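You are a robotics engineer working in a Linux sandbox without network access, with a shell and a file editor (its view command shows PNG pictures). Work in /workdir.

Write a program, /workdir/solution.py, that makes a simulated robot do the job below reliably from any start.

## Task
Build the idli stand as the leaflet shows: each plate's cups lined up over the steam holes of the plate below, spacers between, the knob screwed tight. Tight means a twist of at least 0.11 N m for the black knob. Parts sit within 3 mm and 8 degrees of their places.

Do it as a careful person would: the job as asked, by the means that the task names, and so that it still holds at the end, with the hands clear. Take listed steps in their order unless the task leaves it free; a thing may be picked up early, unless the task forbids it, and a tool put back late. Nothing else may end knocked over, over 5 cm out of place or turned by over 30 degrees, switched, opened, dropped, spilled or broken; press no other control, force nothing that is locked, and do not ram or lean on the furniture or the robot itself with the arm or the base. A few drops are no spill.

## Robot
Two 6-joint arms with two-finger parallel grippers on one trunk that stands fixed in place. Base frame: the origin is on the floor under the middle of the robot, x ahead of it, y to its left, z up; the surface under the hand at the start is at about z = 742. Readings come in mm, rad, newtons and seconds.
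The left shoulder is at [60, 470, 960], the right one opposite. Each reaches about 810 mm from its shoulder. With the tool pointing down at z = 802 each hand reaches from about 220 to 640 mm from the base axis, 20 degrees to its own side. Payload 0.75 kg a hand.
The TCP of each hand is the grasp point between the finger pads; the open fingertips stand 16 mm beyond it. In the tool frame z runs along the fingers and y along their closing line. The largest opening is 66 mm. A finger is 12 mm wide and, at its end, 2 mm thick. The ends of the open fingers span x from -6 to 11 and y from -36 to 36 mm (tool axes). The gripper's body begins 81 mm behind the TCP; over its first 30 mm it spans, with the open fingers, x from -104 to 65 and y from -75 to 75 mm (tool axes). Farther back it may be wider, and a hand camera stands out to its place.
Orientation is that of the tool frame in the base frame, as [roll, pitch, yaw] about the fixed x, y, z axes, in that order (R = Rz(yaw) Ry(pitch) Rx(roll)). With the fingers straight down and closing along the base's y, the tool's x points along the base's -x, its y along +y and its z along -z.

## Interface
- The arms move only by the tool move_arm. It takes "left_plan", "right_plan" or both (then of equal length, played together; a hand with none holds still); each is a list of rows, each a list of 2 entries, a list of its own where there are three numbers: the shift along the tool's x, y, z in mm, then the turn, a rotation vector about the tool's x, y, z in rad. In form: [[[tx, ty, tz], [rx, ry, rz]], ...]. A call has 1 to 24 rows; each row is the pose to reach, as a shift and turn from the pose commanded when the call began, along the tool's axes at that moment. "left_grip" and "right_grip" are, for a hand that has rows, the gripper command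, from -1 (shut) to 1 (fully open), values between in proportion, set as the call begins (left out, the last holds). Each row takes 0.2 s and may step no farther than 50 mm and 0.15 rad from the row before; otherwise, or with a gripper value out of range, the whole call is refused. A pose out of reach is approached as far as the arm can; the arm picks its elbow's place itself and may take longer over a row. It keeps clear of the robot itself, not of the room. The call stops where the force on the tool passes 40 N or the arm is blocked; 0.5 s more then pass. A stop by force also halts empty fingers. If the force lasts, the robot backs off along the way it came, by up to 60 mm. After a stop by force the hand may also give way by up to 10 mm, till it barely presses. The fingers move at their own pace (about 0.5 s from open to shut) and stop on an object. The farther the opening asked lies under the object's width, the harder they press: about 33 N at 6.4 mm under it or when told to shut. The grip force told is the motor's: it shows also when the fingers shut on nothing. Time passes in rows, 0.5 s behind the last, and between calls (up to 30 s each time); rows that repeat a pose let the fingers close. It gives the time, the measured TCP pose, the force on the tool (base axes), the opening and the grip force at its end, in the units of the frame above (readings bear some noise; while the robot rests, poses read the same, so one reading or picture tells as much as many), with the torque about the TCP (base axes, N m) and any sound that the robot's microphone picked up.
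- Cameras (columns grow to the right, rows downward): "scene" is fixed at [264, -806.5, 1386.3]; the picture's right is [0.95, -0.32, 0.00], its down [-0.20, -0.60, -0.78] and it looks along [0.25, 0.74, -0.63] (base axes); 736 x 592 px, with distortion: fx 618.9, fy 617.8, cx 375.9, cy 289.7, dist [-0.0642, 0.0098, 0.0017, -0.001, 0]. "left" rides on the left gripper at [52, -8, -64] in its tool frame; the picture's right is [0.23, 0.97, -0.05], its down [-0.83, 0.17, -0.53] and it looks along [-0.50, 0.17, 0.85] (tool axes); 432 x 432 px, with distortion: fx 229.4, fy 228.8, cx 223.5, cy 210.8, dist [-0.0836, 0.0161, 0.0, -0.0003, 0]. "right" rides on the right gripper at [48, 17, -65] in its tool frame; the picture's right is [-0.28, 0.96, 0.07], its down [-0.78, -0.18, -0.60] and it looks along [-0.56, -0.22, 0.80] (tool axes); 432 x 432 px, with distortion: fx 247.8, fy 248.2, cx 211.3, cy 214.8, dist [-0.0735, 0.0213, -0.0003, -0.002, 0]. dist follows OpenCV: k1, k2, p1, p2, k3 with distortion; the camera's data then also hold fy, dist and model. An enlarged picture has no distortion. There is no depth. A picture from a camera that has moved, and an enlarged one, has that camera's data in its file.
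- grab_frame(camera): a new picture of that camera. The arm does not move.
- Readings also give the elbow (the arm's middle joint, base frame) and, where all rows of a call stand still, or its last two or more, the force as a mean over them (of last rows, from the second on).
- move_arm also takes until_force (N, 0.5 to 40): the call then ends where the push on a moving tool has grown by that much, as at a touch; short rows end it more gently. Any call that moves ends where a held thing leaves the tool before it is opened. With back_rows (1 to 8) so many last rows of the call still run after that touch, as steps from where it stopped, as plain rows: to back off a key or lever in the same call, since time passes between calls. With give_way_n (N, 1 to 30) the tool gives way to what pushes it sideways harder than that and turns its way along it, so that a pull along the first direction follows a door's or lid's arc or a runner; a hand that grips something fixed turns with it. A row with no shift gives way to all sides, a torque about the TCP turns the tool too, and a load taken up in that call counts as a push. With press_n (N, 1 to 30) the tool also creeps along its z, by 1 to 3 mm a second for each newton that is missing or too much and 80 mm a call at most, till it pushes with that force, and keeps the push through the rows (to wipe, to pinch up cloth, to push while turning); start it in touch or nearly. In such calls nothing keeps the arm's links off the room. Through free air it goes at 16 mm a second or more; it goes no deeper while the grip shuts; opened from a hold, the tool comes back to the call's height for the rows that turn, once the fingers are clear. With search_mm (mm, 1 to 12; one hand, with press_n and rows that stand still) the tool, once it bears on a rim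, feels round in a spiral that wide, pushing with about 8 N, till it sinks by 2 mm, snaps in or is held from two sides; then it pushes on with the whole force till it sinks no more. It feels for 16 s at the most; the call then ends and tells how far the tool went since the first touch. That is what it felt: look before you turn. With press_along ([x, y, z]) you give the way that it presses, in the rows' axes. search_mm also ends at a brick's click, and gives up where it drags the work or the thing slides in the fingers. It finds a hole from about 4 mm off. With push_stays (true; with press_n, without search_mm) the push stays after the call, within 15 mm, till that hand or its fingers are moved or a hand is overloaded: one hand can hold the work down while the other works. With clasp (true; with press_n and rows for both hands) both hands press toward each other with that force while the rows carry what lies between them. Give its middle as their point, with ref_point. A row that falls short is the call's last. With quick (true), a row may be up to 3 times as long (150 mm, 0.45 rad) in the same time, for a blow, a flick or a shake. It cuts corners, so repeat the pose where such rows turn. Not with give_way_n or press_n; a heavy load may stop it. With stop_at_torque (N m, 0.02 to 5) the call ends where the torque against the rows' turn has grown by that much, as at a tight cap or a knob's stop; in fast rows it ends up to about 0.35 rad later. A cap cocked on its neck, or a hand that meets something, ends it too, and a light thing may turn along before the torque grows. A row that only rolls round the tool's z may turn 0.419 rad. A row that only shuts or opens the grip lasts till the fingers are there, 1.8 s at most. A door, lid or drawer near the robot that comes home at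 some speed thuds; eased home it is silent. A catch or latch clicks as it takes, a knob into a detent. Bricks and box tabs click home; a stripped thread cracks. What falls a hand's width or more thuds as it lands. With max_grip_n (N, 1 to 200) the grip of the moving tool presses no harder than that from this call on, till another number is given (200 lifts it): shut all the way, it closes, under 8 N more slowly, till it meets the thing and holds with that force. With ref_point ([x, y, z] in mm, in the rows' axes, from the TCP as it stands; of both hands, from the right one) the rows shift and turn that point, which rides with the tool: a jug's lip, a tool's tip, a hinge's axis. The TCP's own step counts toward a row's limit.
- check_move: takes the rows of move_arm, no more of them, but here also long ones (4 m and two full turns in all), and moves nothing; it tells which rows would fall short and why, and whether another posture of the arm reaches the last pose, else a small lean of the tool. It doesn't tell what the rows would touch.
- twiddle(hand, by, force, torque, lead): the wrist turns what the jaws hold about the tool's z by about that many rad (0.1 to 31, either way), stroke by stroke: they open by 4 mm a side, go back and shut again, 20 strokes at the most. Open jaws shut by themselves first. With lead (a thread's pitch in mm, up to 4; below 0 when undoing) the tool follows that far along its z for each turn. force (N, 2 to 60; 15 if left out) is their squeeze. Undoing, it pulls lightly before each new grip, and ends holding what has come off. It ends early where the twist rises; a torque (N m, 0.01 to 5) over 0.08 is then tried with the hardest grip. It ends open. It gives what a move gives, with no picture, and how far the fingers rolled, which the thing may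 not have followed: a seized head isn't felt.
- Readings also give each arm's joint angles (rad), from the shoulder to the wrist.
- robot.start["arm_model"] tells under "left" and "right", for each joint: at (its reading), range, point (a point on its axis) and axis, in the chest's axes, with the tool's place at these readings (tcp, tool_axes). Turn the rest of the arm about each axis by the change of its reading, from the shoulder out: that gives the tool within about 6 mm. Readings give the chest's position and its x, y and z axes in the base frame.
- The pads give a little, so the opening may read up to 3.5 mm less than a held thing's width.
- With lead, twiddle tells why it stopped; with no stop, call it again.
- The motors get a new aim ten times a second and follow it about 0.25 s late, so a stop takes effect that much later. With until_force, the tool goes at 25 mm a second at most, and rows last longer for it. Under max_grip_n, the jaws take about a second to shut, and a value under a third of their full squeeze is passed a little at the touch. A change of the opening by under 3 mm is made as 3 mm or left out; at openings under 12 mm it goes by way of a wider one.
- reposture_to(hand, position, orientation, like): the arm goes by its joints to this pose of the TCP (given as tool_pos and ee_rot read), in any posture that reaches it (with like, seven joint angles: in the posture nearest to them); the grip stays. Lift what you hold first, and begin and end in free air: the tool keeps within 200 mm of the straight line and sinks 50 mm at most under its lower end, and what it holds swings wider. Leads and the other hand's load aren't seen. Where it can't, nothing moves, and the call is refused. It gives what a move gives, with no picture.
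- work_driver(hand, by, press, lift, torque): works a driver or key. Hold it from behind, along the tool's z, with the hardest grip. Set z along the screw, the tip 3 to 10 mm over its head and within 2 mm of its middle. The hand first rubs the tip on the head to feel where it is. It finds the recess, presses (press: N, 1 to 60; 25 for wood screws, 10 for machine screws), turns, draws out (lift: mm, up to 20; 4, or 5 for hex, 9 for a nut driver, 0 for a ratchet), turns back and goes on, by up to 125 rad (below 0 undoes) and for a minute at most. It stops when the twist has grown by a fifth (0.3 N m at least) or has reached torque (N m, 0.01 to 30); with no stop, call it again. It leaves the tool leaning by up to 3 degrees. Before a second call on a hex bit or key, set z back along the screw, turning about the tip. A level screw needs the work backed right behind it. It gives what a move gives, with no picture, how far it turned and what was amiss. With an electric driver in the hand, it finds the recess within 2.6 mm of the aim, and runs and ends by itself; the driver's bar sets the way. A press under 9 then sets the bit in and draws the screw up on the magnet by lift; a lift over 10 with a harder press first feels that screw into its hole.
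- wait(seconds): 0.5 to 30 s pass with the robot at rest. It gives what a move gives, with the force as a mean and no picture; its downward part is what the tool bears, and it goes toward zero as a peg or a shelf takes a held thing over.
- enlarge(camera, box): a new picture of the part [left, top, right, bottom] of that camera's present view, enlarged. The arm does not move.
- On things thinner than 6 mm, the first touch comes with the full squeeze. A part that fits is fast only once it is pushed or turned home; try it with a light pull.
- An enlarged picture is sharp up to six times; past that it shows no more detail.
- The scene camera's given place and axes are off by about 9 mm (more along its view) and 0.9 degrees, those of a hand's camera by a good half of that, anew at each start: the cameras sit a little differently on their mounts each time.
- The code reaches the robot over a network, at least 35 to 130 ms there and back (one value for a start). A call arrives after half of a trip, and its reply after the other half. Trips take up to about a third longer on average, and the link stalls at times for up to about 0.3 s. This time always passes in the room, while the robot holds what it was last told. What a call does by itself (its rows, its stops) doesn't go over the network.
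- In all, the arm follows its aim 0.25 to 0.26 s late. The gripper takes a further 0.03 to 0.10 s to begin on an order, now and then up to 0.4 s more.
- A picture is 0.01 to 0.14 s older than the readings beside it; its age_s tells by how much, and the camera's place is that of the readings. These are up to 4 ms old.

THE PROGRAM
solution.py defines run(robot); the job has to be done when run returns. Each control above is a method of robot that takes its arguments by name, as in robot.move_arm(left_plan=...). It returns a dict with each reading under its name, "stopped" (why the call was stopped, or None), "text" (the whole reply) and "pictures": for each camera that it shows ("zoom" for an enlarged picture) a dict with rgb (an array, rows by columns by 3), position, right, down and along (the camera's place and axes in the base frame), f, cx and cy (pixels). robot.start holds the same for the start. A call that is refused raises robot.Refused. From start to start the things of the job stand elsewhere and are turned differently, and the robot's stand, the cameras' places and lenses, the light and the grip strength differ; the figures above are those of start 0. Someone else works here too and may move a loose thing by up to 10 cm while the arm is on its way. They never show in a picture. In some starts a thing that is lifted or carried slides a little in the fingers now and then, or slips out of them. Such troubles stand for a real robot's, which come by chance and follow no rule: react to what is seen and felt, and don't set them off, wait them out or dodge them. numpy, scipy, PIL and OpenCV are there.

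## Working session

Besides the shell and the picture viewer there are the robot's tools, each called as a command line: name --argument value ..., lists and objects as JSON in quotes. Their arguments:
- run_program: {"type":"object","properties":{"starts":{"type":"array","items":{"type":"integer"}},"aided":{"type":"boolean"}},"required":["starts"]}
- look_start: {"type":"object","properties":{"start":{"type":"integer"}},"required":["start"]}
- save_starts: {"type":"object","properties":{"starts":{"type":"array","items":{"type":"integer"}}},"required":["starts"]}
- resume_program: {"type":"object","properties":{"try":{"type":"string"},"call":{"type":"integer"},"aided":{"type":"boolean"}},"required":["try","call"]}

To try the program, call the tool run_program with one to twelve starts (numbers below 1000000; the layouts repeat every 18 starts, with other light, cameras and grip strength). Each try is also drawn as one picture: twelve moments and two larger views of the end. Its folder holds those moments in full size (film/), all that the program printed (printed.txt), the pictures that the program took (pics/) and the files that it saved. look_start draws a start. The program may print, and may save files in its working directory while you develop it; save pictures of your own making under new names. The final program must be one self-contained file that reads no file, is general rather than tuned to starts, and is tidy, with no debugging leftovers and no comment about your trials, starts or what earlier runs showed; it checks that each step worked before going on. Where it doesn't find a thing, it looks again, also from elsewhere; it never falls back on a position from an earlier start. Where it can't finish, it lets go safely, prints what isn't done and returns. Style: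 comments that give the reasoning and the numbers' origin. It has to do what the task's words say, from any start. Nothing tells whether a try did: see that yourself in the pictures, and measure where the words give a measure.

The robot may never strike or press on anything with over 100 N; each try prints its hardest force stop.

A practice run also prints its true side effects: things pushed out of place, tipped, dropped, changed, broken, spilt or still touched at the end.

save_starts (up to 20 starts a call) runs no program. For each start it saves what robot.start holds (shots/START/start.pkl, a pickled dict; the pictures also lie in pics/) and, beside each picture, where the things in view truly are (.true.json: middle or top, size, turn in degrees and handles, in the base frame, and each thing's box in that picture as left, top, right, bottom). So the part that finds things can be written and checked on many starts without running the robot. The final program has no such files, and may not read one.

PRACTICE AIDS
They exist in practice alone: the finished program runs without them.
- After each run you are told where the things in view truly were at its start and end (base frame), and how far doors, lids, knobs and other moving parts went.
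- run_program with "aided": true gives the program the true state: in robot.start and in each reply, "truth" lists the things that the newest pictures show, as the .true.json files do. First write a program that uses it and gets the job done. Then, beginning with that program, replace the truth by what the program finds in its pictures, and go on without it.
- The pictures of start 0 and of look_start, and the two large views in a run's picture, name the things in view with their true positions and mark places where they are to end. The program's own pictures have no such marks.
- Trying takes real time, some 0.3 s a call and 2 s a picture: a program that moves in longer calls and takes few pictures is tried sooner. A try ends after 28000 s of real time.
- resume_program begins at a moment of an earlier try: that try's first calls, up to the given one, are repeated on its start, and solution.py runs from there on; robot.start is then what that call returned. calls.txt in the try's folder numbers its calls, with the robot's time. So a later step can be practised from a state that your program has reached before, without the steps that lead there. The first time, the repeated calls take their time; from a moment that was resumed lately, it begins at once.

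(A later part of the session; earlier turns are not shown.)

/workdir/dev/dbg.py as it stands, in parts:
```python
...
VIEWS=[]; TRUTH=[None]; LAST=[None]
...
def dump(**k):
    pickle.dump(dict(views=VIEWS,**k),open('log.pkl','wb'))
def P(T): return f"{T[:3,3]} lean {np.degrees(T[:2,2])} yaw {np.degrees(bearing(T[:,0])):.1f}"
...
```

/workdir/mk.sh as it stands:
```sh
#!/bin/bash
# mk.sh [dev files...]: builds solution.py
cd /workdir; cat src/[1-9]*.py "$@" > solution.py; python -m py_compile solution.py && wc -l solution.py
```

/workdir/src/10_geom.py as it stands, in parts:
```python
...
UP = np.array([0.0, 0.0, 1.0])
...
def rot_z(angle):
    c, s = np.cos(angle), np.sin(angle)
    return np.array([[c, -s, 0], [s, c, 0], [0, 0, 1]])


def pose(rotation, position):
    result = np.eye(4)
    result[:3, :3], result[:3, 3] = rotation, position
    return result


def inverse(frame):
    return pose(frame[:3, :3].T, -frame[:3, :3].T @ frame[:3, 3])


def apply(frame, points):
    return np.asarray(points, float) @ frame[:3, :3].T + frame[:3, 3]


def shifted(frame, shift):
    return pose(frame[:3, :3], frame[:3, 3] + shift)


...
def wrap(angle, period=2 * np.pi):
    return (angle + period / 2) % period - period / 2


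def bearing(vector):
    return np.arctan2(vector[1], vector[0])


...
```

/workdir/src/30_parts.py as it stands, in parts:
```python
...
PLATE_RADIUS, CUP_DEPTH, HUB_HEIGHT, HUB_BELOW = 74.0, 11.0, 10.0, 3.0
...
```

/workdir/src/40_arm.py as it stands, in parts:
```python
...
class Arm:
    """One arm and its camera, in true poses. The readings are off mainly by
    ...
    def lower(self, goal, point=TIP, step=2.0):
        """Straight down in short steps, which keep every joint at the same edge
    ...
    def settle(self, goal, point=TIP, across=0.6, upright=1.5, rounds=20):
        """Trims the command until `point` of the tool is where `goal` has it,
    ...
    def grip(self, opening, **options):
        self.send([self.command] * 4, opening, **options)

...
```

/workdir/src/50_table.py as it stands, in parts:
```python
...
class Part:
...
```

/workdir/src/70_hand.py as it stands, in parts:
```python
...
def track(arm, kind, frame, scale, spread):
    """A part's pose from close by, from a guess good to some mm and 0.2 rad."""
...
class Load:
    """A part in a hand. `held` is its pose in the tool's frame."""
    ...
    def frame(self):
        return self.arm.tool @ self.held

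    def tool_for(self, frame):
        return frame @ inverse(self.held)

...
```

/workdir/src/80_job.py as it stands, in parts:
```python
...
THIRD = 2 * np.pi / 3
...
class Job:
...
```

```bash
cd /workdir && cat src/60_plan.py src/70_hand.py src/80_job.py
```

```text
# ---------------------------------------------------------------- planning

# Height of the fingertips over a part's origin: plates go by the hub, the stand
# by its rod, and the knob deep enough for its whole head to lie on the pads.
GRIP_HEIGHT = {"plate": 1.5, "spacer": 5.0, "knob": 9.0, "foot": 88.0}
# Opening on the way down: 6 mm or more to spare on each side.
APPROACH_OPENING = {"plate": 34.0, "spacer": 30.0, "knob": 44.0, "foot": 34.0}
# Costs count 1 for something that had better be avoided.
IMPOSSIBLE = 5.0


def hand_shape(arm, opening):
    """Points on the hand's outside, from the data sheet and pictures of it."""
    fingers = [[x, side * (opening / 2 + y), z] for side in (-1, 1)
               for xs, y, z in (((-2, 4, 10), 2, 16), ((-7, 4, 14), 8, 0), ((-18, 0, 20), 16, -25),
                                ((-30, 0, 30), 28, -55)) for x in xs]
    rail = [[x, y, -80] for x in (-30, 25) for y in (-77, -40, 0, 40, 77)]
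    bracket = [[x, y, z] for x, z in ((-70, -105), (-104, -98), (-118, -125)) for y in (-25, 25)]
    wrist = [[x, y, z] for x in (-38, 30) for y in (-30, 30) for z in (-130, -170, -210)]
    camera = arm.mount[:3, 3] + [[x, y, 0] for x in (-8, 16) for y in (-14, 14)]
    return np.vstack([fingers, rail, bracket, wrist, camera])


class Planner:
    """Chooses arms, grips and places. With the fingers straight down an arm
    reaches 560 mm from its shoulder, and each 0.1 rad of tilt adds 22 mm."""

    def __init__(self, table):
        self.table = table

    def hardship(self, arm, tool, shape, obstacles, lift):
        """Cost of a tool pose, and of the way `lift` mm up from it."""
        slack = min(arm.slack(tool), arm.slack(shifted(tool, lift * UP)))
        if slack < 0:
            return np.inf
        points = apply(tool, shape)
        heights = points[:, 2] - self.table.height
        gaps = np.maximum(length(points[:, None, :2] - obstacles[:, :2]) - obstacles[:, 2],
                          points[:, None, 2] - obstacles[:, 3])
        gap = min(gaps.min(initial=99), heights[shape[:, 2] < -40].min())
        # The leaflet stands behind the parts and leans back by 0.45 mm per mm.
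        ground = points[:, :2] - np.outer(0.4 * heights, [1, 0])
        unknown = (ground[:, 0] > 590) & (self.table.room_at(ground) < 10) | (np.abs(points[:, 1]) > 570)
        turn = wrap(bearing(tool[:, 1]) - np.pi / 2 - arm.outward(tool[:3, 3]))
        return (4 * max(0.2 - slack, 0) + (max(10 - gap, 0) / 5)**2 + 0.5 * unknown.sum()
                + 0.1 * turn**2 + 0.5 * (np.pi - lean(tool))**2)

    def grips(self, arm, part, upright):
        """Tool poses that take a part, with the fingers along its axis if `upright`."""
        yaws = arm.outward(part.place) + np.radians(np.arange(-120, 121, 10))
        height, point = GRIP_HEIGHT[part.kind], TIP
        if part.kind == "knob":
            # On two lobes, and on the axis that the wrist turns about.
            yaws, point = bearing(part.frame[:, 0]) + np.arange(8) * np.pi / 4, TIP * [0, 1, 1]
        if part.kind == "foot" and self.table.top_plate is not None:
            height = np.clip(self.table.top_plate[2, 3] - self.table.height + 30, height,
                             (ROD_TOP - 14) * self.table.scale)
        slant = pose(rot(np.cross(UP, part.frame[:3, 2])), part.place)
        # A tilted fingertip dips one corner, 4.7 mm from its middle.
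        return [slant @ tool_at((height + 4.7 * np.sin(tilt)) * UP, yaw, tilt, point)
                for tilt in ([0.0] if upright else np.arange(0, 0.75, 0.1)) for yaw in yaws]

    def transfer(self, part, targets, onto_stand=False):
        """The best way to take a part to one of the poses `targets`, as
        (arm, tool pose at the part, target), or None."""
        table, best, least = self.table, None, IMPOSSIBLE
        here = table.obstacles([part])
        there = table.obstacles([part, table.stand] if onto_stand else [part])
        for arm in table.arms:
            shape = hand_shape(arm, APPROACH_OPENING[part.kind])
            tools = self.grips(arm, part, onto_stand and part.kind == "knob")
            costs = [self.hardship(arm, tool, shape, here, 90) for tool in tools]
            for index in np.argsort(costs):
                if costs[index] > least:
                    break
                for target in targets:
                    goal = target @ inverse(part.frame) @ tools[index]
                    cost = costs[index] + self.hardship(arm, goal, shape, there, 35)
                    if cost < least:
                        best, least = (arm, tools[index], target), cost
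        return best

    def tilt_needed(self, spots, spare=0.0):
        """For each arm, about the tilt with which it reaches `spots`."""
        return np.array([np.maximum(length(spots[..., :2] - arm.chain.shoulder[:2]) + spare - 560, 0) / 220
                         for arm in self.table.arms])

    @staticmethod
    def in_the_way(part, sites):
        """Too near the finished stack for the hand to get at the part."""
        least = {"plate": 158.0, "spacer": 112.0, "knob": 150.0}[part.kind]
        return length(sites[..., :2] - part.place[:2]) < least

    def site(self):
        """Where to build. The knob takes an upright hand, which mostly cannot
        reach the foot where it stands; parts in the way or out of reach cost
        a move more."""
        table = self.table
        sites = CELLS[::5, ::5].reshape(-1, 2)
        sites = np.vstack([table.stand.place[:2],
                           sites[(table.room_at(sites) > 70) & (sites[:, 0] > 280) & (sites[:, 0] < 500)]])
        at_site = self.tilt_needed(sites, np.r_[10, np.full(len(sites) - 1, 25)])
        costs = np.where(at_site.min(axis=0) > 0, np.inf, 0.0)
        costs[1:] += (1.0 if table.top_plate is None else 4.0) + length(sites[1:] - sites[0]) / 1000
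        for part in table.parts:
            tilt = np.maximum(at_site, self.tilt_needed(part.place)[:, None]).min(axis=0)
            direct = (tilt <= (0 if part.kind == "knob" else 0.6)) & ~self.in_the_way(part, sites)
            costs += np.where(direct, tilt**2, 1.0)
        return sites[costs.argmin()]

    def free_spots(self, part, site):
        """Places for a part from which an upright hand can take it to `site`,
        the best first and some way apart."""
        table = self.table
        spots = CELLS[::5, ::5].reshape(-1, 2)
        obstacles = table.obstacles([part])
        gaps = (length(spots[:, None] - obstacles[:, :2]) - obstacles[:, 2]).min(axis=1) - RADIUS[part.kind]
        tilts = self.tilt_needed(spots, 15)
        onward = np.maximum(tilts, self.tilt_needed(site, 25)[:, None]).min(axis=0)
        hither = np.maximum(tilts, self.tilt_needed(part.place)[:, None]).min(axis=0)
        nearest = np.min([length(spots - arm.chain.shoulder[:2]) for arm in table.arms], axis=0)
        costs = (10 if part.kind == "knob" else 1) * onward + hither**2 + np.maximum(45 - gaps, 0) / 100 \
            + length(spots - part.place[:2]) / 1000
        costs[(gaps < 18) | (length(spots - site) < 175) | (nearest < 230) | (spots[:, 0] < 250)
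              | (np.abs(spots[:, 1]) > 460) | (table.room_at(spots) < RADIUS[part.kind] + 15)] = np.inf
        chosen = []
        while len(chosen) < 5 and np.isfinite(costs.min()):
            chosen.append(spots[costs.argmin()])
            costs[length(spots - chosen[-1]) < 50] = np.inf
        return chosen


# ---------------------------------------------------------------- handling

def track(arm, kind, frame, scale, spread):
    """A part's pose from close by, from a guess good to some mm and 0.2 rad."""
    view = arm.look(apply(frame, 8 * UP), RADIUS[kind] + 14)
    outline = scale * outline_of(kind, bearing(apply(inverse(frame), view.camera[:3, 3])))
    pixels = view.pixels(apply(frame, outline[:, 0]))
    behind_fingers = arm.hides(view, pixels) & (length(outline[:, 0, :2]) > 20)
    outline = outline[view.shows(pixels) & ~behind_fingers]
    if len(outline) < 40:
        return None
    spread = np.multiply(spread, [1, 1, 1, 1, 1, kind != "spacer"])
    found, agreement = view.fit(outline, frame, spread, 5)
    if agreement < 0.6:
        # In the fingers a part can turn about its own axis and about the closing line.
        closing = frame[:3, :3].T @ arm.tool[:3, 1]
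        steps = [np.arange(-0.24, 0.25, 0.06) if doubt else [0.0] for doubt in spread[4:]]
        guesses = [frame @ pose(rot(pitch * closing) @ rot_z(yaw), np.zeros(3))
                   for pitch, yaw in itertools.product(*steps)]
        reach = 5 * view.per_mm(frame[:3, 3])
        placed = [apply(guess, outline) for guess in guesses]
        promise = [view.agreement(one, view.best_shift(one, reach)[None])[0] for one in placed]
        fits = [view.fit(outline, guesses[index], spread, 5) for index in np.argsort(promise)[-4:]]
        found, agreement = max(fits + [(found, agreement)], key=lambda fit: fit[1])
    return found if agreement > 0.45 else None


class Load:
    """A part in a hand. `held` is its pose in the tool's frame."""

    def __init__(self, table, arm, part):
        self.table, self.arm, self.part = table, arm, part
        self.held = inverse(arm.tool) @ part.frame

    @property
    def frame(self):
        return self.arm.tool @ self.held

    def tool_for(self, frame):
        return frame @ inverse(self.held)

    def check(self):
        """Measures anew how the part sits, for it may slide at any time."""
        kind = self.part.kind
        if self.arm.opening < 3:
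            raise Trouble(f"the {kind} is not in the hand")
        if kind != "foot":
            frame = track(self.arm, kind, self.frame, self.table.scale, [3, 3, 2, 0.1, 0.1, 0.1])
            if frame is None:
                raise Trouble(f"the {kind} does not sit in the hand as it should")
            self.held = inverse(self.arm.tool) @ frame

    def carry(self, target):
        """To 20 to 45 mm above `target`. The load stays as low as what lies on
        its way allows, so that it has not far to fall should it slip."""
        table, kind = self.table, self.part.kind
        start, end = self.arm.tool, self.tool_for(target)
        tools = [start] + self.arm.path(start, end, 12.0)
        places = np.array([(tool @ self.held)[:3, 3] for tool in tools])
        obstacles = table.obstacles([self.part])
        gaps = length(places[:, None, :2] - obstacles[:, :2]) - obstacles[:, 2]
        # The load has to clear what is beside it; the hand's body, which begins
        # 35 mm higher at the least, what is within 110 mm.
        floor = np.maximum(np.where(gaps < max(RADIUS[kind], 25) + 15, obstacles[:, 3], 0),
                           np.where(gaps < 110, obstacles[:, 3] - 35, 0)).max(axis=1, initial=table.height)
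        levels = floor + (kind == "plate") * CUP_DEPTH
        levels[-1] = max(levels[-1], target[2, 3])
        levels = np.minimum(np.maximum.accumulate(levels), np.maximum.accumulate(levels[::-1])[::-1])
        # 25 mm for the sag, and 17 to spare.
        levels = ndimage.maximum_filter1d(levels, 5) + 42
        self.arm.go(*[shifted(tool, (level - place[2]) * UP)
                      for tool, place, level in zip(tools, places, levels)], pace=18)

    def set_down(self, target):
        """Lowers the part until the table bears it, and lets go."""
        arm, goal = self.arm, self.tool_for(target)
        arm.settle(shifted(goal, 14 * UP), across=2, upright=4)
        arm.lower(shifted(goal, -UP), step=3)
        self.part.frame = pose(rot_z(bearing(self.frame[:, 0])), np.r_[self.frame[:2, 3], target[2, 3]])
        arm.grip(APPROACH_OPENING[self.part.kind])
        arm.rise(70)


# ----------------------------------------------------------------- the job

# The leaflet's order. Each plate is turned by 60 degrees against the one below,
# which puts its three cups over that one's three groups of steam holes.
ORDER = ("plate", "spacer", "plate", "spacer", "plate", "spacer", "plate", "knob")
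THIRD = 2 * np.pi / 3
TIER = HUB_BELOW + HUB_HEIGHT + SPACER_HEIGHT
ANY_YAW = np.radians(np.arange(0, 360, 15))


class Job:
    def __init__(self, robot):
        self.robot = robot
        self.arms = [Arm(robot, hand) for hand in ("left", "right")]
        self.table = Table(self.arms)
        self.planner = Planner(self.table)
        self.load = None
        self.count = 0

    def other(self, arm):
        return self.arms[arm is self.arms[0]]

    def hover(self, arm, target, turn=0.0):
        self.table.park(self.other(arm))
        tool = arm.viewpoint(target, self.table.height + TRAVEL_HEIGHT, arm.outward(target) + turn)
        self.table.travel(arm, tool, FULL_OPENING)

    def seat(self):
        """The height of the face on which the next part comes to rest."""
        table = self.table
        if self.count == 0:
            return table.height + COLLAR_TOP * table.scale
        return table.top_plate[2, 3] + (HUB_HEIGHT + (self.count % 2 == 0) * SPACER_HEIGHT) * table.scale

    def inspect(self, arm):
        """Counts what is on the rod, from the top plate's height and from
        whether a spacer lies on it."""
        table, scale = self.table, self.table.scale
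        first = table.height + (COLLAR_TOP + HUB_BELOW) * scale
        near = np.r_[table.stand.place[:2], first if table.top_plate is None else table.top_plate[2, 3]]
        self.hover(arm, near)
        plate = find_plate(arm.look(near, PLATE_RADIUS + 12), near, scale, 15)
        frame = table.examine(arm, "foot", near, 15) if plate is None else plate
        if frame is None:
            raise Trouble("the stand is not where it was")
        table.stand.place[:2], table.top_plate, self.count = frame[:2, 3], plate, 0
        if plate is not None:
            hub = apply(plate, HUB_HEIGHT * scale * UP)
            spacer = find_upright(arm.look(hub + 8 * UP, 22), "spacer", hub, scale, 2)
            self.count = 2 * round((plate[2, 3] - first) / (TIER * scale)) + 1 + (spacer is not None)

    def find_tip(self, arm):
        """The middle of the rod's top, where sight lines from three sides meet."""
        table = self.table
        tip = table.stand.place + ROD_TOP * table.scale * UP
        lines = []
        for turn in (0.0, 0.8, -0.8, -0.4, 0.4):
            self.hover(arm, tip, turn)
            view = arm.look(tip - 8 * UP, 18)
            eye = view.camera[:3, 3]
            frame, agreement = view.fit(table.scale * outline_of("rod", bearing(eye - tip)),
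                                        pose(np.eye(3), tip), [9, 9, 0, 0, 0, 0], 4)
            if agreement > 0.35:
                sight = unit(frame[:3, 3] - eye)
                across = np.eye(3) - np.outer(sight, sight)
                lines.append(np.c_[across, across @ frame[:3, 3]])
            for three in itertools.combinations(lines, 3):
                system = np.vstack(three)
                point = np.linalg.lstsq(system[:, :3], system[:, 3], rcond=None)[0]
                if np.abs(system @ np.r_[point, -1]).max() < 0.6 and length(point - tip) < 4:
                    return point
        raise Trouble("the rod's tip cannot be made out")

    def pick(self, arm, part, tool):
        """Takes a part, looking twice on the way down whether it is still there."""
        table, kind = self.table, part.kind
        grip = inverse(part.frame) @ tool
        if kind == "foot":
            self.inspect(arm)
            table.travel(arm, shifted(part.frame @ grip, 80 * UP), APPROACH_OPENING[kind])
        else:
            self.hover(arm, part.place)
            seen = table.examine(arm, kind, part.place, 10)
            if seen is not None:
                part.place[:2] = seen[:2, 3]
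                table.travel(arm, shifted(part.frame @ grip, 45 * UP), APPROACH_OPENING[kind])
                seen = track(arm, kind, part.frame, table.scale, [9, 9, 2 * (kind == "plate"), 0, 0, 0.1])
            if seen is None:
                raise Trouble(f"a {kind} is not where it was")
            part.frame = seen
        tool = part.frame @ grip
        arm.settle(shifted(tool, (55 if kind == "foot" else 20) * UP), across=2, upright=5)
        arm.lower(tool, step=3.5)
        if length(apply(arm.tool, TIP) - apply(tool, TIP)) > 4:
            raise Trouble(f"the hand does not get to a {kind}")
        arm.grip(0)
        self.load = Load(table, arm, part)
        arm.rise(20, pace=5)
        self.load.check()

    def move(self, part, spots):
        """Puts a part, or the stand, on the first of `spots` that can be reached."""
        for spot in spots:
            place = self.table.resting(part.kind, spot)
            plan = self.planner.transfer(part, [pose(rot_z(yaw), place) for yaw in ANY_YAW])
            if plan is not None:
                break
        else:
            raise Trouble(f"no arm can move the {part.kind} at {part.place.round()}")
        arm, tool, target = plan
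        self.pick(arm, part, tool)
        self.load.carry(target)
        self.load.check()
        self.load.set_down(target)
        self.load = None
        return arm

    def arrange(self):
        """Clears a site within reach and puts the stand there."""
        table = self.table
        site = self.planner.site()
        for part in table.parts:
            if self.planner.in_the_way(part, site):
                self.move(part, self.planner.free_spots(part, site))
        if length(site - table.stand.place[:2]) > 0:
            self.inspect(self.move(table.stand, [site]))

    def watch_stand(self, arm):
        """Returns a test of whether the stand's edges still lie where they now
        do in the picture of a parked arm."""
        table = self.table
        kind, frame = ("plate", table.top_plate) if self.count else ("foot", table.stand.frame)
        outline = table.scale * outline_of(kind, bearing(apply(inverse(frame), arm.camera[:3, 3])))
        aim = frame[:3, 3].copy(), RADIUS[kind] + 15
        frame, agreement = arm.look(*aim).fit(outline, frame, [9, 9, 2, 0.01, 0.01, 0.01], 4)
        return lambda: arm.look(*aim).agreement(apply(frame, outline))[0] > 0.5 * agreement - 0.05

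    def choose(self, kind):
        """The nearest part of a kind, and the way to take it to the rod's top."""
        table = self.table
        yaws = ANY_YAW
        if kind == "plate" and self.count:
            yaws = bearing(table.top_plate[:, 0]) + THIRD * np.array([0.5, 1.5, 2.5])
        targets = [pose(rot_z(yaw), table.stand.place + ROD_TOP * table.scale * UP) for yaw in yaws]
        parts = sorted((part for part in table.parts if part.kind == kind),
                       key=lambda part: length(part.place - table.stand.place))
        if not parts:
            raise Trouble(f"no {kind} is to be seen")
        for _ in range(3):
            for part in parts:
                plan = self.planner.transfer(part, targets, onto_stand=True)
                if plan is not None:
                    return (part,) + plan
            self.move(parts[0], self.planner.free_spots(parts[0], table.stand.place[:2]))
        raise Trouble(f"no arm can take a {kind} to the rod")

    def add(self, kind):
        """Puts the next part on the rod."""
        table = self.table
        part, arm, tool, target = self.choose(kind)
        self.inspect(arm)
        tip = self.find_tip(arm)
        unmoved = self.watch_stand(self.other(arm))
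        self.pick(arm, part, tool)
        load, mouth = self.load, -(kind == "plate") * HUB_BELOW * table.scale * UP
        target = pose(target[:3, :3], tip - mouth)
        load.carry(target)
        for _ in range(3):
            load.check()
            goal, point = load.tool_for(target), apply(load.held, mouth)
            arm.settle(shifted(goal, 14 * UP), point, across=1, upright=3)
            if not unmoved():
                raise Trouble("the stand has moved")
            if arm.lower(shifted(goal, -10 * UP), point) or kind == "knob":
                break
            arm.rise(25)
        else:
            raise Trouble(f"the {kind} does not go onto the rod")
        if kind == "knob":
            return self.screw(arm, tip)
        # The rod stands between the fingers and must stay short of the palm, 97 mm up.
        depth = min(tip[2] - self.seat(), 91 / -goal[2, 2])
        arm.lower(shifted(goal, -depth * UP), point, step=5)
        self.load = None
        table.parts.remove(part)
        arm.grip(44)
        arm.rise(depth + 30, pace=15)
        wanted = self.count + 1
        if kind == "plate":
            table.top_plate = shifted(target, (self.seat() - tip[2]) * UP)
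        self.inspect(arm)
        if self.count != wanted:
            raise Trouble(f"the {kind} is not seen on the rod")

    def screw(self, arm, tip):
        raise SystemExit

    def build(self):
        self.table.scan()
        self.inspect(self.arms[self.planner.tilt_needed(self.table.stand.place, 500).argmin()])
        self.arrange()
        while self.count < len(ORDER):
            self.add(ORDER[self.count])

    def free_hands(self):
        load, self.load = self.load, None
        if load is not None and load.arm.opening > 3:
            load.arm.rise(30)
            load.carry(load.part.frame)
            load.set_down(load.part.frame)
        for arm in self.arms:
            arm.grip(max(arm.opening, 30))
            self.table.park(arm)
            arm.reposture(arm.tool)

    def do(self):
        self.table.calibrate()
        for _ in range(4):
            try:
                return self.build()
            except Trouble as trouble:
                print(f"Looking the table over again: {trouble}.")
                self.free_hands()
```

```bash
cd /workdir && cat dev/dbg.py dev/dbg2.py dev/ed.py dev/lib.py dev/sv.py dev/g7.py
```

```text
# ---- dev only
import pickle, time as _time, traceback
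np.set_printoptions(precision=2, suppress=True, linewidth=200)
VIEWS=[]; TRUTH=[None]; LAST=[None]
_look=Arm.look
def _dlook(self,point=None,radius=0.0,tag=None):
    import sys
    e=self.robot.enlarge; box={}
    class R:
        def enlarge(s,**k):
            r=e(**k); box['p']=r['pictures']['zoom']; TRUTH[0]=r.get('truth'); return r
    rb=self.robot; self.robot=R()
    try: v=_look(self,point,radius)
    finally: self.robot=rb
    p=box['p']; v.n=len(VIEWS)
    VIEWS.append(dict(tag=tag or sys._getframe(1).f_code.co_name,h=self.hand,pic=dict(jpg=cv2.imencode('.png',p['rgb'])[1],f=p['f'],cx=p['cx'],cy=p['cy']),cam=v.camera,tool=self.tool,reading=self.reading,command=self.command,w=self.opening,point=point,radius=radius,truth=TRUTH[0],notes=[]))
    v.notes=VIEWS[-1]['notes']
    return v
Arm.look=_dlook
_fit=View.fit
def _dfit(self,outline,frame,*a,**k):
    r=_fit(self,outline,frame,*a,**k)
    if hasattr(self,'notes'): self.notes.append((apply(r[0],outline),r[1],r[0],frame))
    return r
View.fit=_dfit
_read=Arm.read
def _dread(self,reply):
    LAST[0]=reply; return _read(self,reply)
Arm.read=_dread
def dump(**k):
    pickle.dump(dict(views=VIEWS,**k),open('log.pkl','wb'))
def P(T): return f"{T[:3,3]} lean {np.degrees(T[:2,2])} yaw {np.degrees(bearing(T[:,0])):.1f}"
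def cached(T,robot):
    import os,glob
    key='cal_%.1f_%.1f.pkl'%(robot.start['left_tool_pos'][0],robot.start['pictures']['left']['f'])
    fs=glob.glob('/workdir/runs/*/'+key)
    if fs:
        A,T.survey.scale,T.survey.table,parts,T.top=pickle.load(open(sorted(fs)[-1],'rb')); T.parts=[Part(*p) for p in parts]
        for a,x in zip(T.arms,A):
            a.zero_errors,a.base_error,a.mount=x; a.reposture(pose(pointing_down(0), [340, 440 * a.side, T.height + SCAN_HEIGHT]))
    else:
        T.calibrate(); T.scan()
        pickle.dump(([(a.zero_errors,a.base_error,a.mount) for a in T.arms],T.scale,T.height,[(p.kind,p.frame) for p in T.parts],T.top),open(key,'wb'))

def fmt(x):
    if isinstance(x,np.ndarray): return P(x) if x.shape==(4,4) else str(x)
    if isinstance(x,Arm): return x.hand
    if isinstance(x,Part): return f'{x.kind}{x.place.round()}'
    if isinstance(x,(list,tuple)): return '('+', '.join(map(fmt,x[:4]))+')'
    if isinstance(x,float): return '%.2f'%x
    return str(x)
def say(*a): print(f"{LAST[0]['time']:.0f}s v{len(VIEWS)-1}",*a)
def spy(owner,name,pre=None,post=None):
    f=owner[name] if isinstance(owner,dict) else getattr(owner,name)
    def g(*a,**k):
        if pre: say(name,pre(*a))
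        r=f(*a,**k)
        if post: say(' ',name,'->',post(r,*a))
        return r
    if isinstance(owner,dict): owner[name]=g
    else: setattr(owner,name,g)
def ag(): return ' '.join('%.2f'%n[1] for n in VIEWS[-1]['notes'])
def tl(a,t): return f"tilt {np.pi-lean(t):.2f} turn {wrap(bearing(t[:,1])-np.pi/2-a.outward(t[:3,3])):.2f} slack {a.slack(t):.2f}"
spy(Job,'add',lambda s,k:'=========== '+k)
spy(Job,'move',lambda s,p,*a:'======= '+fmt(p)+fmt(a))
spy(Job,'pick',lambda s,a,p,t:f"{a.hand} {fmt(p)} {tl(a,t)}")
spy(Job,'inspect',None,lambda r,s,a:f"{a.hand} count {s.count} {fmt(s.table.top_plate) if s.count else s.table.stand.place} z/s {s.count and (s.table.top_plate[2,3]-s.table.height)/s.table.scale:.1f} [{ag()}]")
spy(Job,'find_tip',None,lambda r,s,a:f"{r} rel {r-s.table.stand.place-ROD_TOP*s.table.scale*UP} "+' '.join('%.2f'%v['notes'][0][1] for v in VIEWS[-5:] if v['tag']=='find_tip'))
spy(Table,'calibrate',None,lambda r,s:f"n {len(s.survey.sightings)} misfit {np.percentile(r,[50,90,100])} tips {len(s.survey.tips)} scale {s.scale:.3f} z {s.height:.1f}")
spy(Table,'scan',None,lambda r,s,*a:' '.join(map(fmt,[s.stand]+s.parts)))
spy(globals(),'track',None,lambda r,a,k,f,*x:f"{k} w {a.opening} [{ag()}] "+('None' if r is None else f"{(inverse(f)@r)[:3,3]} {np.degrees(rotvec(inverse(f)@r))}"))
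spy(Arm,'lower',None,lambda r,a,g,p=TIP,*x:f"{r} gap {apply(a.tool,p)-apply(g,p)} lag {a.reading[2,3]-a.command[2,3]:.1f} {tl(a,g)} w {a.opening}")
_cal=Table.calibrate
def _ccal(T):
    import glob
    st=T.arms[0].robot.start
    key='cal3_%.1f_%.1f.pkl'%(st['left_tool_pos'][0],st['pictures']['left']['f'])
    fs=glob.glob('/workdir/runs/*/'+key) if USE_CACHE else []
    if fs:
        A,T.survey.scale,T.survey.table=pickle.load(open(sorted(fs)[-1],'rb'))
        for a,x in zip(T.arms,A):
            a.zero_errors,a.base,a.mount=x; a.reposture(pose(pointing_down(0), [340, 440 * a.side, T.height + SCAN_HEIGHT]))
    else:
        _cal(T)
        pickle.dump(([(a.zero_errors,a.base,a.mount) for a in T.arms],T.scale,T.height),open(key,'wb'))
Table.calibrate=_ccal
USE_CACHE=True
def run(robot):
    J=Job(robot)
    try: J.do()
    except BaseException: traceback.print_exc()
    T=J.table
    dump(scale=T.scale,table=T.height,start=robot.start,arms=[(a.zero_errors,a.base,a.mount,a.command) for a in T.arms],stand=T.stand and T.stand.frame,top_plate=T.top_plate,room=T.room,load=J.load and (J.load.arm.hand,J.load.held))
    print('\n'*30+' '*2500)
def sub(f,*pairs):
    s=open('/workdir/src/'+f).read()
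    for a,b in zip(pairs[::2],pairs[1::2]):
        assert a in s,(f,a); s=s.replace(a,b)
    open('/workdir/src/'+f,'w').write(s)
def cut(f,a,b,new):
    s=open('/workdir/src/'+f).read(); i=s.index(a); j=s.index(b,i) if b else len(s); open('/workdir/src/'+f,'w').write(s[:i]+new+s[j:])
import glob,pickle,sys
for _f in sorted(glob.glob('/workdir/src/[1-8]*.py')): exec(compile(open(_f).read(),_f,'exec'))
from plot import *
np.set_printoptions(precision=2,suppress=True,linewidth=200)
def camT(p): return pose(Rotation.from_matrix(np.c_[p['right'],p['down'],p['along']]).as_matrix(),p['position'])
def draw(rgb,view=None,outs=(),pts=(),size=432,text=''):
    k=size/rgb.shape[1]; im=cv2.resize(np.ascontiguousarray(rgb[:,:,::-1]),None,fx=k,fy=k,interpolation=cv2.INTER_AREA if k<1 else cv2.INTER_CUBIC)
    for i,o in enumerate(outs):
        for u in view.pixels(o[:,0] if o.ndim==3 else o):
            if np.abs(u).max()<5000: cv2.circle(im,tuple(int(round(16*v)) for v in (u+.5)*k-.5),10,[(0,0,255),(0,255,255),(255,0,0),(255,0,255)][i%4],-1,cv2.LINE_AA,4)
    for u in pts: cv2.circle(im,tuple(int(v) for v in (np.array(u)+.5)*k),5,(255,255,0),1)
    cv2.putText(im,text,(2,12),0,.42,(0,255,255)); return im
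def load(run):
    D=pickle.load(open(glob.glob(f'/workdir/runs/{run}')[0]+'/log.pkl','rb'))
    for i,v in enumerate(D['views']): v['i']=i
    return D
def vw(v):
    if 'rgb' not in v['pic']: v['pic']['rgb']=cv2.imdecode(v['pic']['jpg'],1)
    return View(v['pic'],v['cam'])
def show(v,size=300,outs=None,flip=True,gain=1.):
    view=vw(v)
    if outs is None: outs=[max(v['notes'],key=lambda n:n[1])[0]] if v['notes'] else []
    im=draw(np.clip(v['pic']['rgb']*gain,0,255).astype(np.uint8),view,outs,size=size)
    if flip: im=np.ascontiguousarray(im[::-1,::-1])
    cv2.putText(im,f"{v['i']} {v['h'][0]} {v['tag']} "+' '.join('%.2f'%n[1] for n in v['notes'][:4]),(2,12),0,.42,(0,255,255)); return im
# sv.py run size cols sel...   sel: tag | a-b | n
from lib import *
D=load(sys.argv[1]); V=D['views']; size,cols=int(sys.argv[2]),int(sys.argv[3]); L=[]
for s in sys.argv[4:]:
    if s[0].isdigit():
        a,_,b=s.partition('-'); L+=V[int(a):int(b or a)+1]
    else: L+=[v for v in V if v['tag']==s]
import os
if os.path.exists('/tmp/a.png'): os.remove('/tmp/a.png')
grid([show(v,size) for v in L],cols)
from lib import *
for run in ('011_start0','014_start1','014_start2'):
    D=load(run); s=D['scale']; o=[]
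    for v in D['views']:
        if v['tag']=='inspect' and v['radius']<30:
            view=vw(v); hub=v['notes'][0][3]; to=bearing(view.camera[:3,3]-hub[:3,3]); fr=(to-1.3,to+1.3); open_=(to-2.6,to+2.6)
            a=view.fit(s*np.vstack([ring(9,16,40,span=open_),ring(3.8,15,12,span=fr),flanks(9,0,16,to,10)]),hub,[2,2,0,0,0,0],1.5)[1]
            b=view.fit(s*np.vstack([ring(7,0,24,span=open_),ring(3.8,0,24,span=(to-2,to+2))]),hub,[2,2,0,0,0,0],.5)[1]
            o.append(f"{v['i']}:{v['notes'][0][1]:.2f}/{a:.2f}/{b:.2f}")
    print(' '.join(o))
```

```bash
cd /workdir && grep -l "SystemExit" runs/*/printed.txt; for r in 011_start0 014_start1 014_start2; do echo == $r; grep -v '^\s*$' runs/$r/printed.txt | tail -22 | cut -c1-220; ls runs/$r; tail -5 runs/$r/calls.txt | cut -c1-200; done
```

```text
== 011_start0
701s v264   watch_stand -> ([330.51  -9.42 794.78], 0.64)
701s v264 pick right plate[ 508. -245.  752.] tilt 0.00 turn -0.00 slack 0.35
706s v266   track -> plate w 34.0 [0.86] [ 0.4  -0.62  0.11] [-0.   0.   0.1]
715s v267   track -> plate w 14.6 [0.81] [ 0.18  0.2  -0.97] [ 0.54 -0.96 -0.29]
723s v268   track -> plate w 14.6 [0.69] [-0.05 -0.06  0.13] [-0.41  0.08 -0.05]
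727s v269   watch_stand -> ([330.29  -2.86 794.78], 0.60)
Looking the table over again: the stand has moved.
746s v269   lower -> True gap [ 0.17 -0.49  0.5 ] lag -4.0 tilt 0.02 turn 0.01 slack 0.35 w 14.3
808s v304   scan -> foot[332.  -7. 742.] knob[ 328. -188.  742.] spacer[ 265. -149.  742.] plate[ 508. -245.  752.] plate[ 327. -370.  754.]
811s v306   inspect -> right count 4 [332.56  -7.2  795.21] lean [-0.2  -0.33] yaw -134.7 z/s 54.7 [0.65]
811s v306 move ======= foot[333.  -7. 742.](([330. -10.]))
813s v308   inspect -> right count 4 [332.57  -7.18 795.42] lean [ 0.01 -0.09] yaw -134.7 z/s 55.0 [0.67]
813s v308 pick right foot[333.  -7. 742.] tilt 0.00 turn -0.00 slack 0.36
851s v308   lower -> True gap [0.21 0.69 0.79] lag -6.4 tilt 0.01 turn 0.00 slack 0.36 w 5.0
857s v310   inspect -> right count 4 [329.94  -9.43 794.88] lean [-0.17 -0.61] yaw -134.0 z/s 54.4 [0.62]
857s v310 add =========== plate
858s v312   inspect -> right count 4 [329.93  -9.54 795.15] lean [-0.19 -0.35] yaw -134.1 z/s 54.7 [0.64]
867s v315   find_tip -> [330.29  -9.32 873.5 ] rel [ 0.36  0.22 -1.05] 0.62 0.59 0.64
867s v316   watch_stand -> ([327.93 -11.13 795.15], 0.61)
867s v316 pick right plate[ 508. -245.  752.] tilt 0.00 turn -0.17 slack 0.35
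872s v318   track -> plate w 34.0 [0.85] [-0.57 -0.23 -0.  ] [-0.    0.   -0.01]
Looking the table over again: the hand does not get to a plate.
cal2_318.9_229.4.pkl
calls.txt
film
film.png
log.pkl
pics
printed.txt
solution.py
821 886.5 s reposture_to
822 887.9 s move_arm
823 893.3 s move_arm
824 894.1 s move_arm
825 894.9 s reposture_to
== 014_start1
552s v244   track -> spacer w 30.5 [0.81] [-0.18 -0.16  0.  ] [0. 0. 0.]
558s v244   lower -> True gap [-0.59 -1.25  0.08] lag -4.7 tilt 0.00 turn 0.00 slack 0.55 w 30.5
562s v245   track -> spacer w 16.0 [0.67] [ 0.1  -0.26  0.13] [-0.07  0.2  -0.  ]
567s v246   track -> spacer w 16.0 [0.73] [ 0.06  0.08 -0.07] [ 0.23 -0.09  0.  ]
580s v247   lower -> True gap [-0.   -0.15  0.34] lag -5.1 tilt 0.02 turn -0.11 slack 0.41 w 16.0
594s v247   lower -> False gap [1.85 2.19 4.93] lag 8.4 tilt 0.02 turn -0.11 slack 0.31 w 16.1
600s v249   inspect -> right count 1 [408.99 -66.89 772.17] lean [-0.1   0.06] yaw 178.8 z/s 24.9 [0.24]
Looking the table over again: the spacer is not seen on the rod.
656s v293   scan -> foot[409. -66. 747.] plate[ 312. -451.  758.] knob[ 323. -288.  747.] plate[ 508. -367.  758.] spacer[ 376. -342.  747.]
659s v295   inspect -> right count 1 [408.92 -66.74 772.13] lean [0.01 0.01] yaw 178.8 z/s 24.9 [0.20]
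659s v295 add =========== spacer
661s v297   inspect -> right count 1 [408.92 -66.73 772.09] lean [0.03 0.  ] yaw 178.8 z/s 24.8 [0.20]
670s v300   find_tip -> [410.   -66.76 882.72] rel [ 1.07 -0.04 -1.47] 0.48 0.57 0.64
670s v301 pick right spacer[ 376. -342.  747.] tilt 0.00 turn 0.00 slack 0.49
675s v303   track -> spacer w 30.0 [0.86] [-0.39 -0.36  0.  ] [0. 0. 0.]
682s v303   lower -> True gap [-0.45 -0.23 -0.59] lag -2.2 tilt 0.00 turn 0.00 slack 0.49 w 30.0
685s v304   track -> spacer w 16.4 [0.70] [ 0.12 -0.43  0.39] [-0.07  0.19  0.  ]
694s v305   track -> spacer w 16.0 [0.71] [ 0.06  0.05 -0.1 ] [ 0.25 -0.01 -0.  ]
707s v306   lower -> True gap [-0.85 -0.41 -1.18] lag -5.0 tilt 0.01 turn 0.06 slack 0.41 w 16.0
718s v306   lower -> False gap [ 1.1   0.57 22.07] lag 7.2 tilt 0.01 turn 0.06 slack 0.31 w 16.0
724s v308   inspect -> right count 1 [409.15 -66.31 772.46] lean [ 0.08 -0.06] yaw 178.9 z/s 25.2 [0.19]
Looking the table over again: the spacer is not seen on the rod.
cal3_351.3_276.9.pkl
calls.txt
film
film.png
log.pkl
pics
printed.txt
solution.py
742 725.0 s move_arm
743 725.8 s reposture_to
744 727.2 s move_arm
745 730.5 s move_arm
746 731.3 s reposture_to
== 014_start2
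374s v125   track -> spacer w 16.4 [0.87] [ 0.15 -0.45 -0.05] [-0.1  -0.06  0.  ]
379s v126   track -> spacer w 16.4 [0.84] [ 0.13 -0.01 -0.12] [ 0.3 -0.4  0. ]
393s v127   lower -> True gap [-0.46 -0.01 -0.5 ] lag -8.2 tilt 0.10 turn -0.01 slack 0.30 w 16.4
406s v127   lower -> True gap [ 0.4  -0.43 -0.19] lag -4.4 tilt 0.10 turn -0.01 slack 0.21 w 16.4
412s v129   inspect -> left count 1 [340.43 -30.38 762.78] lean [-0.39  0.02] yaw 150.0 z/s 24.7 [0.45]
Looking the table over again: the spacer is not seen on the rod.
470s v177   scan -> foot[340. -30. 739.] plate[501. 214. 749.] spacer[ 336. -161.  739.] spacer[347. 158. 739.] plate[360. 341. 750.] knob[ 258. -191.  739.] plate[ 373. -330.  749.]
473s v179   inspect -> right count 2 [340.3  -30.45 763.48] lean [0.05 0.04] yaw -90.1 z/s 25.4 [0.55]
473s v179 add =========== plate
480s v181   inspect -> left count 1 [340.41 -30.15 762.98] lean [-0.32 -0.02] yaw 150.0 z/s 24.9 [0.42]
489s v184   find_tip -> [341.08 -30.25 872.05] rel [ 0.67 -0.1  -0.35] 0.60 0.62 0.80
489s v185 pick left plate[501. 214. 749.] tilt 0.10 turn 0.52 slack 0.36
496s v187   track -> plate w 33.9 [0.83] [-0.22 -0.15  0.56] [-0.   -0.    0.04]
503s v187   lower -> True gap [-1.26  0.19  0.47] lag -6.3 tilt 0.10 turn 0.52 slack 0.36 w 33.9
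506s v188   track -> plate w 14.8 [0.84] [-0.18  0.55  0.11] [-0.05  0.25  0.07]
515s v189   track -> plate w 14.8 [0.75] [ 0.    0.23 -0.56] [-0.15 -0.26 -2.42]
536s v190   lower -> True gap [ 0.21  0.23 -1.24] lag -19.2 tilt 0.08 turn -0.41 slack 0.28 w 14.8
552s v190   lower -> False gap [ 1.57 -3.32  5.1 ] lag 6.0 tilt 0.08 turn -0.41 slack 0.19 w 15.2
559s v192   inspect -> left count 3 [339.41 -30.49 791.34] lean [ 0.02 -1.01] yaw 56.7 z/s 53.9 [0.07]
Looking the table over again: the plate is not seen on the rod.
Looking the table over again: the stand is not to be seen.
Looking the table over again: the stand is not to be seen.
cal3_324.8_259.3.pkl
calls.txt
film
film.png
log.pkl
pics
printed.txt
solution.py
645 671.8 s move_arm
646 673.2 s move_arm
647 674.0 s reposture_to
648 675.4 s move_arm
649 676.2 s reposture_to
```

```bash
cd /workdir/dev && python sv.py 014_start2 400 3 186-191 && sed -n 465,520p ../runs/014_start2/calls.txt | tr '\n' ';'
```

```text
465 516.5 s move_arm;466 517.5 s move_arm;467 518.3 s move_arm;468 519.5 s move_arm;469 520.5 s move_arm;470 521.3 s move_arm;471 522.1 s move_arm;472 522.9 s move_arm;473 522.9 s enlarge;474 523.7 s move_arm;475 524.5 s move_arm;476 525.3 s move_arm;477 526.1 s move_arm;478 526.9 s move_arm;479 527.7 s move_arm;480 528.5 s move_arm;481 529.2 s move_arm;482 530.0 s move_arm;483 530.8 s move_arm;484 531.6 s move_arm;485 532.4 s move_arm;486 533.2 s move_arm;487 534.0 s move_arm;488 534.7 s move_arm;489 535.5 s move_arm;490 536.3 s move_arm;491 537.1 s move_arm;492 537.9 s move_arm;493 538.6 s move_arm;494 539.5 s move_arm;495 540.2 s move_arm;496 541.0 s move_arm;497 541.9 s move_arm;498 542.7 s move_arm;499 543.6 s move_arm;500 544.6 s move_arm;501 545.4 s move_arm;502 546.2 s move_arm;503 546.9 s move_arm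;504 547.7 s move_arm;505 548.5 s move_arm;506 549.3 s move_arm;507 550.1 s move_arm;508 550.9 s move_arm;509 551.7 s move_arm;510 552.5 s move_arm;511 554.3 s move_arm;512 556.9 s move_arm;513 559.0 s move_arm;514 559.1 s enlarge;515 559.2 s enlarge;516 560.6 s move_arm;517 564.0 s move_arm;518 564.8 s reposture_to;519 566.2 s move_arm;520 567.0 s reposture_to;
```

View /tmp/a.png

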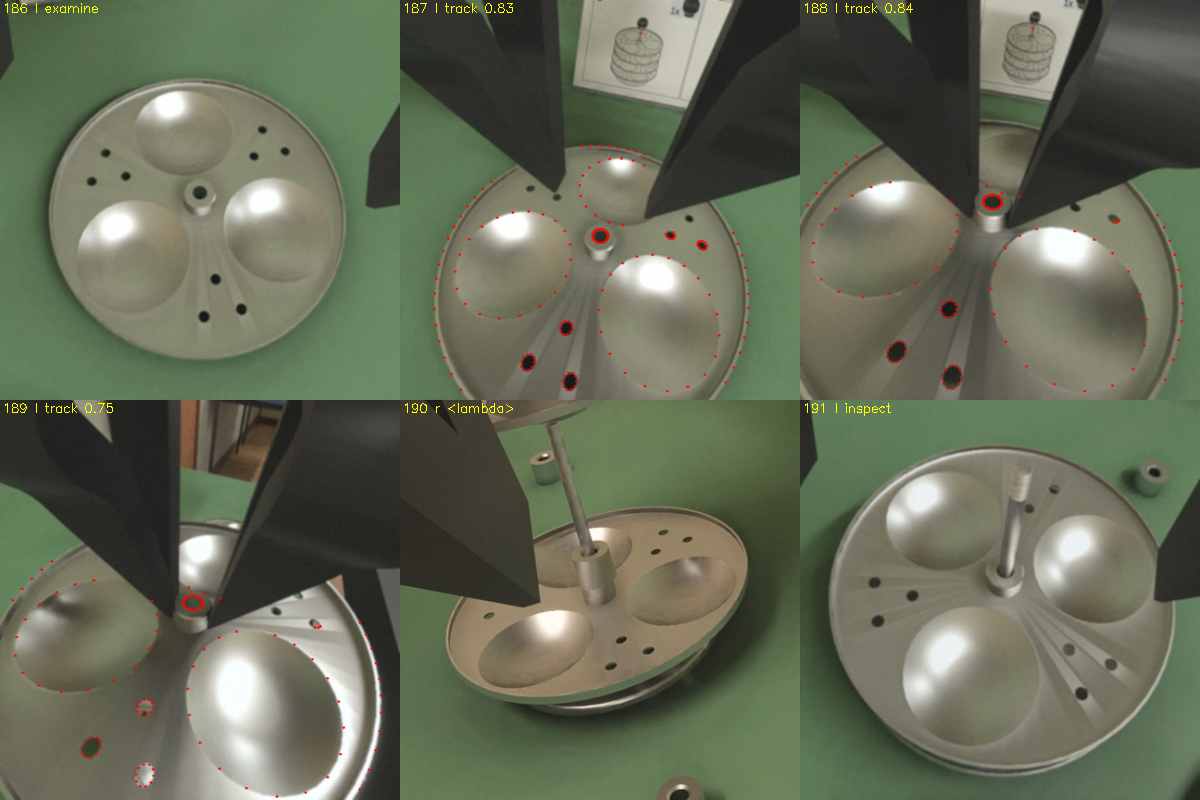

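```bash
cd /workdir && sed -n 455,465p runs/014_start2/calls.txt && cat > dev/e9.py <<'EOF'

def run(robot):
    D=pickle.load(open('/workdir/runs/014_start2/log.pkl','rb'))
    now=robot.start
    class R:
        start=D['start']
        def __getattr__(s,n): return getattr(robot,n)
    J=Job(R()); T=J.table
    T.survey.scale,T.survey.table=D['scale'],D['table']
    for a,x in zip(J.arms,D['arms']):
        a.zero_errors,a.base,a.mount,_=x
    v=D['views'][189]; arm=J.arms[0]
    arm.command=v['command']; arm.reading=v['reading']; arm.opening=v['w']
    load=Load(T,arm,Part('plate',v['notes'][0][2]))
    tip=np.array([341.08,-30.25,872.05]); mouth=-HUB_BELOW*T.scale*UP
    yaw=bearing(load.frame[:,0]); yaw+=wrap(np.radians(-30.1)-yaw,THIRD)
    target=pose(rot_z(yaw),tip-mouth)
    goal,point=load.tool_for(target),apply(load.held,mouth)
    _send=Arm.send
    def send(s,*a,**k):
        r=_send(s,*a,**k)
        f=track(arm,'plate',load.frame,T.scale,[3,3,2,.1,.1,.1])
        if f is not None: load.held=inverse(arm.tool)@f
        print(r['time'],'pt',apply(arm.tool,point)-tip,'lag',arm.reading[:3,3]-arm.command[:3,3],'F',r['left_ft_force'],'w',arm.opening,r['left_finger_force'],None if f is None else P(shifted(f,-tip)),'%.2f'%max(n[1] for n in VIEWS[-1]['notes']))
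        return r
    Arm.send=send
    try:
        arm.settle(shifted(goal,14*UP),point,across=1,upright=3)
        print('lower')
        arm.lower(shifted(goal,-10*UP),point)
        print('lower')
        arm.lower(shifted(goal,-91*UP),point,step=5)
        arm.grip(44)
    except BaseException: traceback.print_exc()
    dump()
    print('\n'*30+' '*2500)
EOF
./mk.sh dev/dbg.py dev/e9.py
```

```text
455 500.6 s move_arm
456 501.4 s move_arm
457 502.2 s move_arm
458 502.9 s move_arm
459 504.5 s move_arm
460 506.3 s move_arm
461 506.4 s enlarge
462 511.8 s move_arm
463 514.6 s move_arm
464 514.7 s enlarge
465 516.5 s move_arm
1374 solution.py
```

resume_program --try "014_start2" --call 464 --aided true

```text
start 2: the program ran to its end; ended at 564 s after 98 calls; force stops 0; side effects: wr idli plate1 is still touched; picture: runs/015_start2/film.png
truly, at the start (base frame, mm): idli stand foot middle [434.0, 27.0, 805.0], turned -97.0 degrees; idli plate middle [502.0, 210.0, 748.0], turned -94.0 degrees; steel spacer middle [346.0, 157.0, 746.0], turned 97.0 degrees; idli plate middle [465.0, -170.0, 748.0], turned -27.0 degrees; steel spacer middle [278.0, 67.0, 746.0], turned -84.0 degrees; idli plate middle [363.0, 339.0, 748.0], turned -14.0 degrees; steel spacer middle [332.0, -162.0, 746.0], turned -104.0 degrees; idli plate middle [366.0, -333.0, 748.0], turned -74.0 degrees; black knob middle [320.0, -83.0, 751.0], turned 75.0 degrees
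truly, at the end (base frame, mm): idli stand foot middle [335.0, -33.0, 805.0], turned -111.0 degrees; idli plate middle [335.0, -33.0, 791.0], turned 179.0 degrees; steel spacer middle [346.0, 157.0, 746.0], turned 97.0 degrees; idli plate middle [334.0, -33.0, 762.0], turned -2.0 degrees; steel spacer middle [335.0, -33.0, 780.0], turned -52.0 degrees; idli plate middle [363.0, 339.0, 748.0], turned -14.0 degrees; steel spacer middle [332.0, -162.0, 746.0], turned -104.0 degrees; idli plate middle [366.0, -333.0, 748.0], turned -74.0 degrees; black knob middle [253.0, -192.0, 751.0], turned 82.0 degrees; leaflet middle [755.0, 88.0, 863.0], turned -89.0 degrees
```

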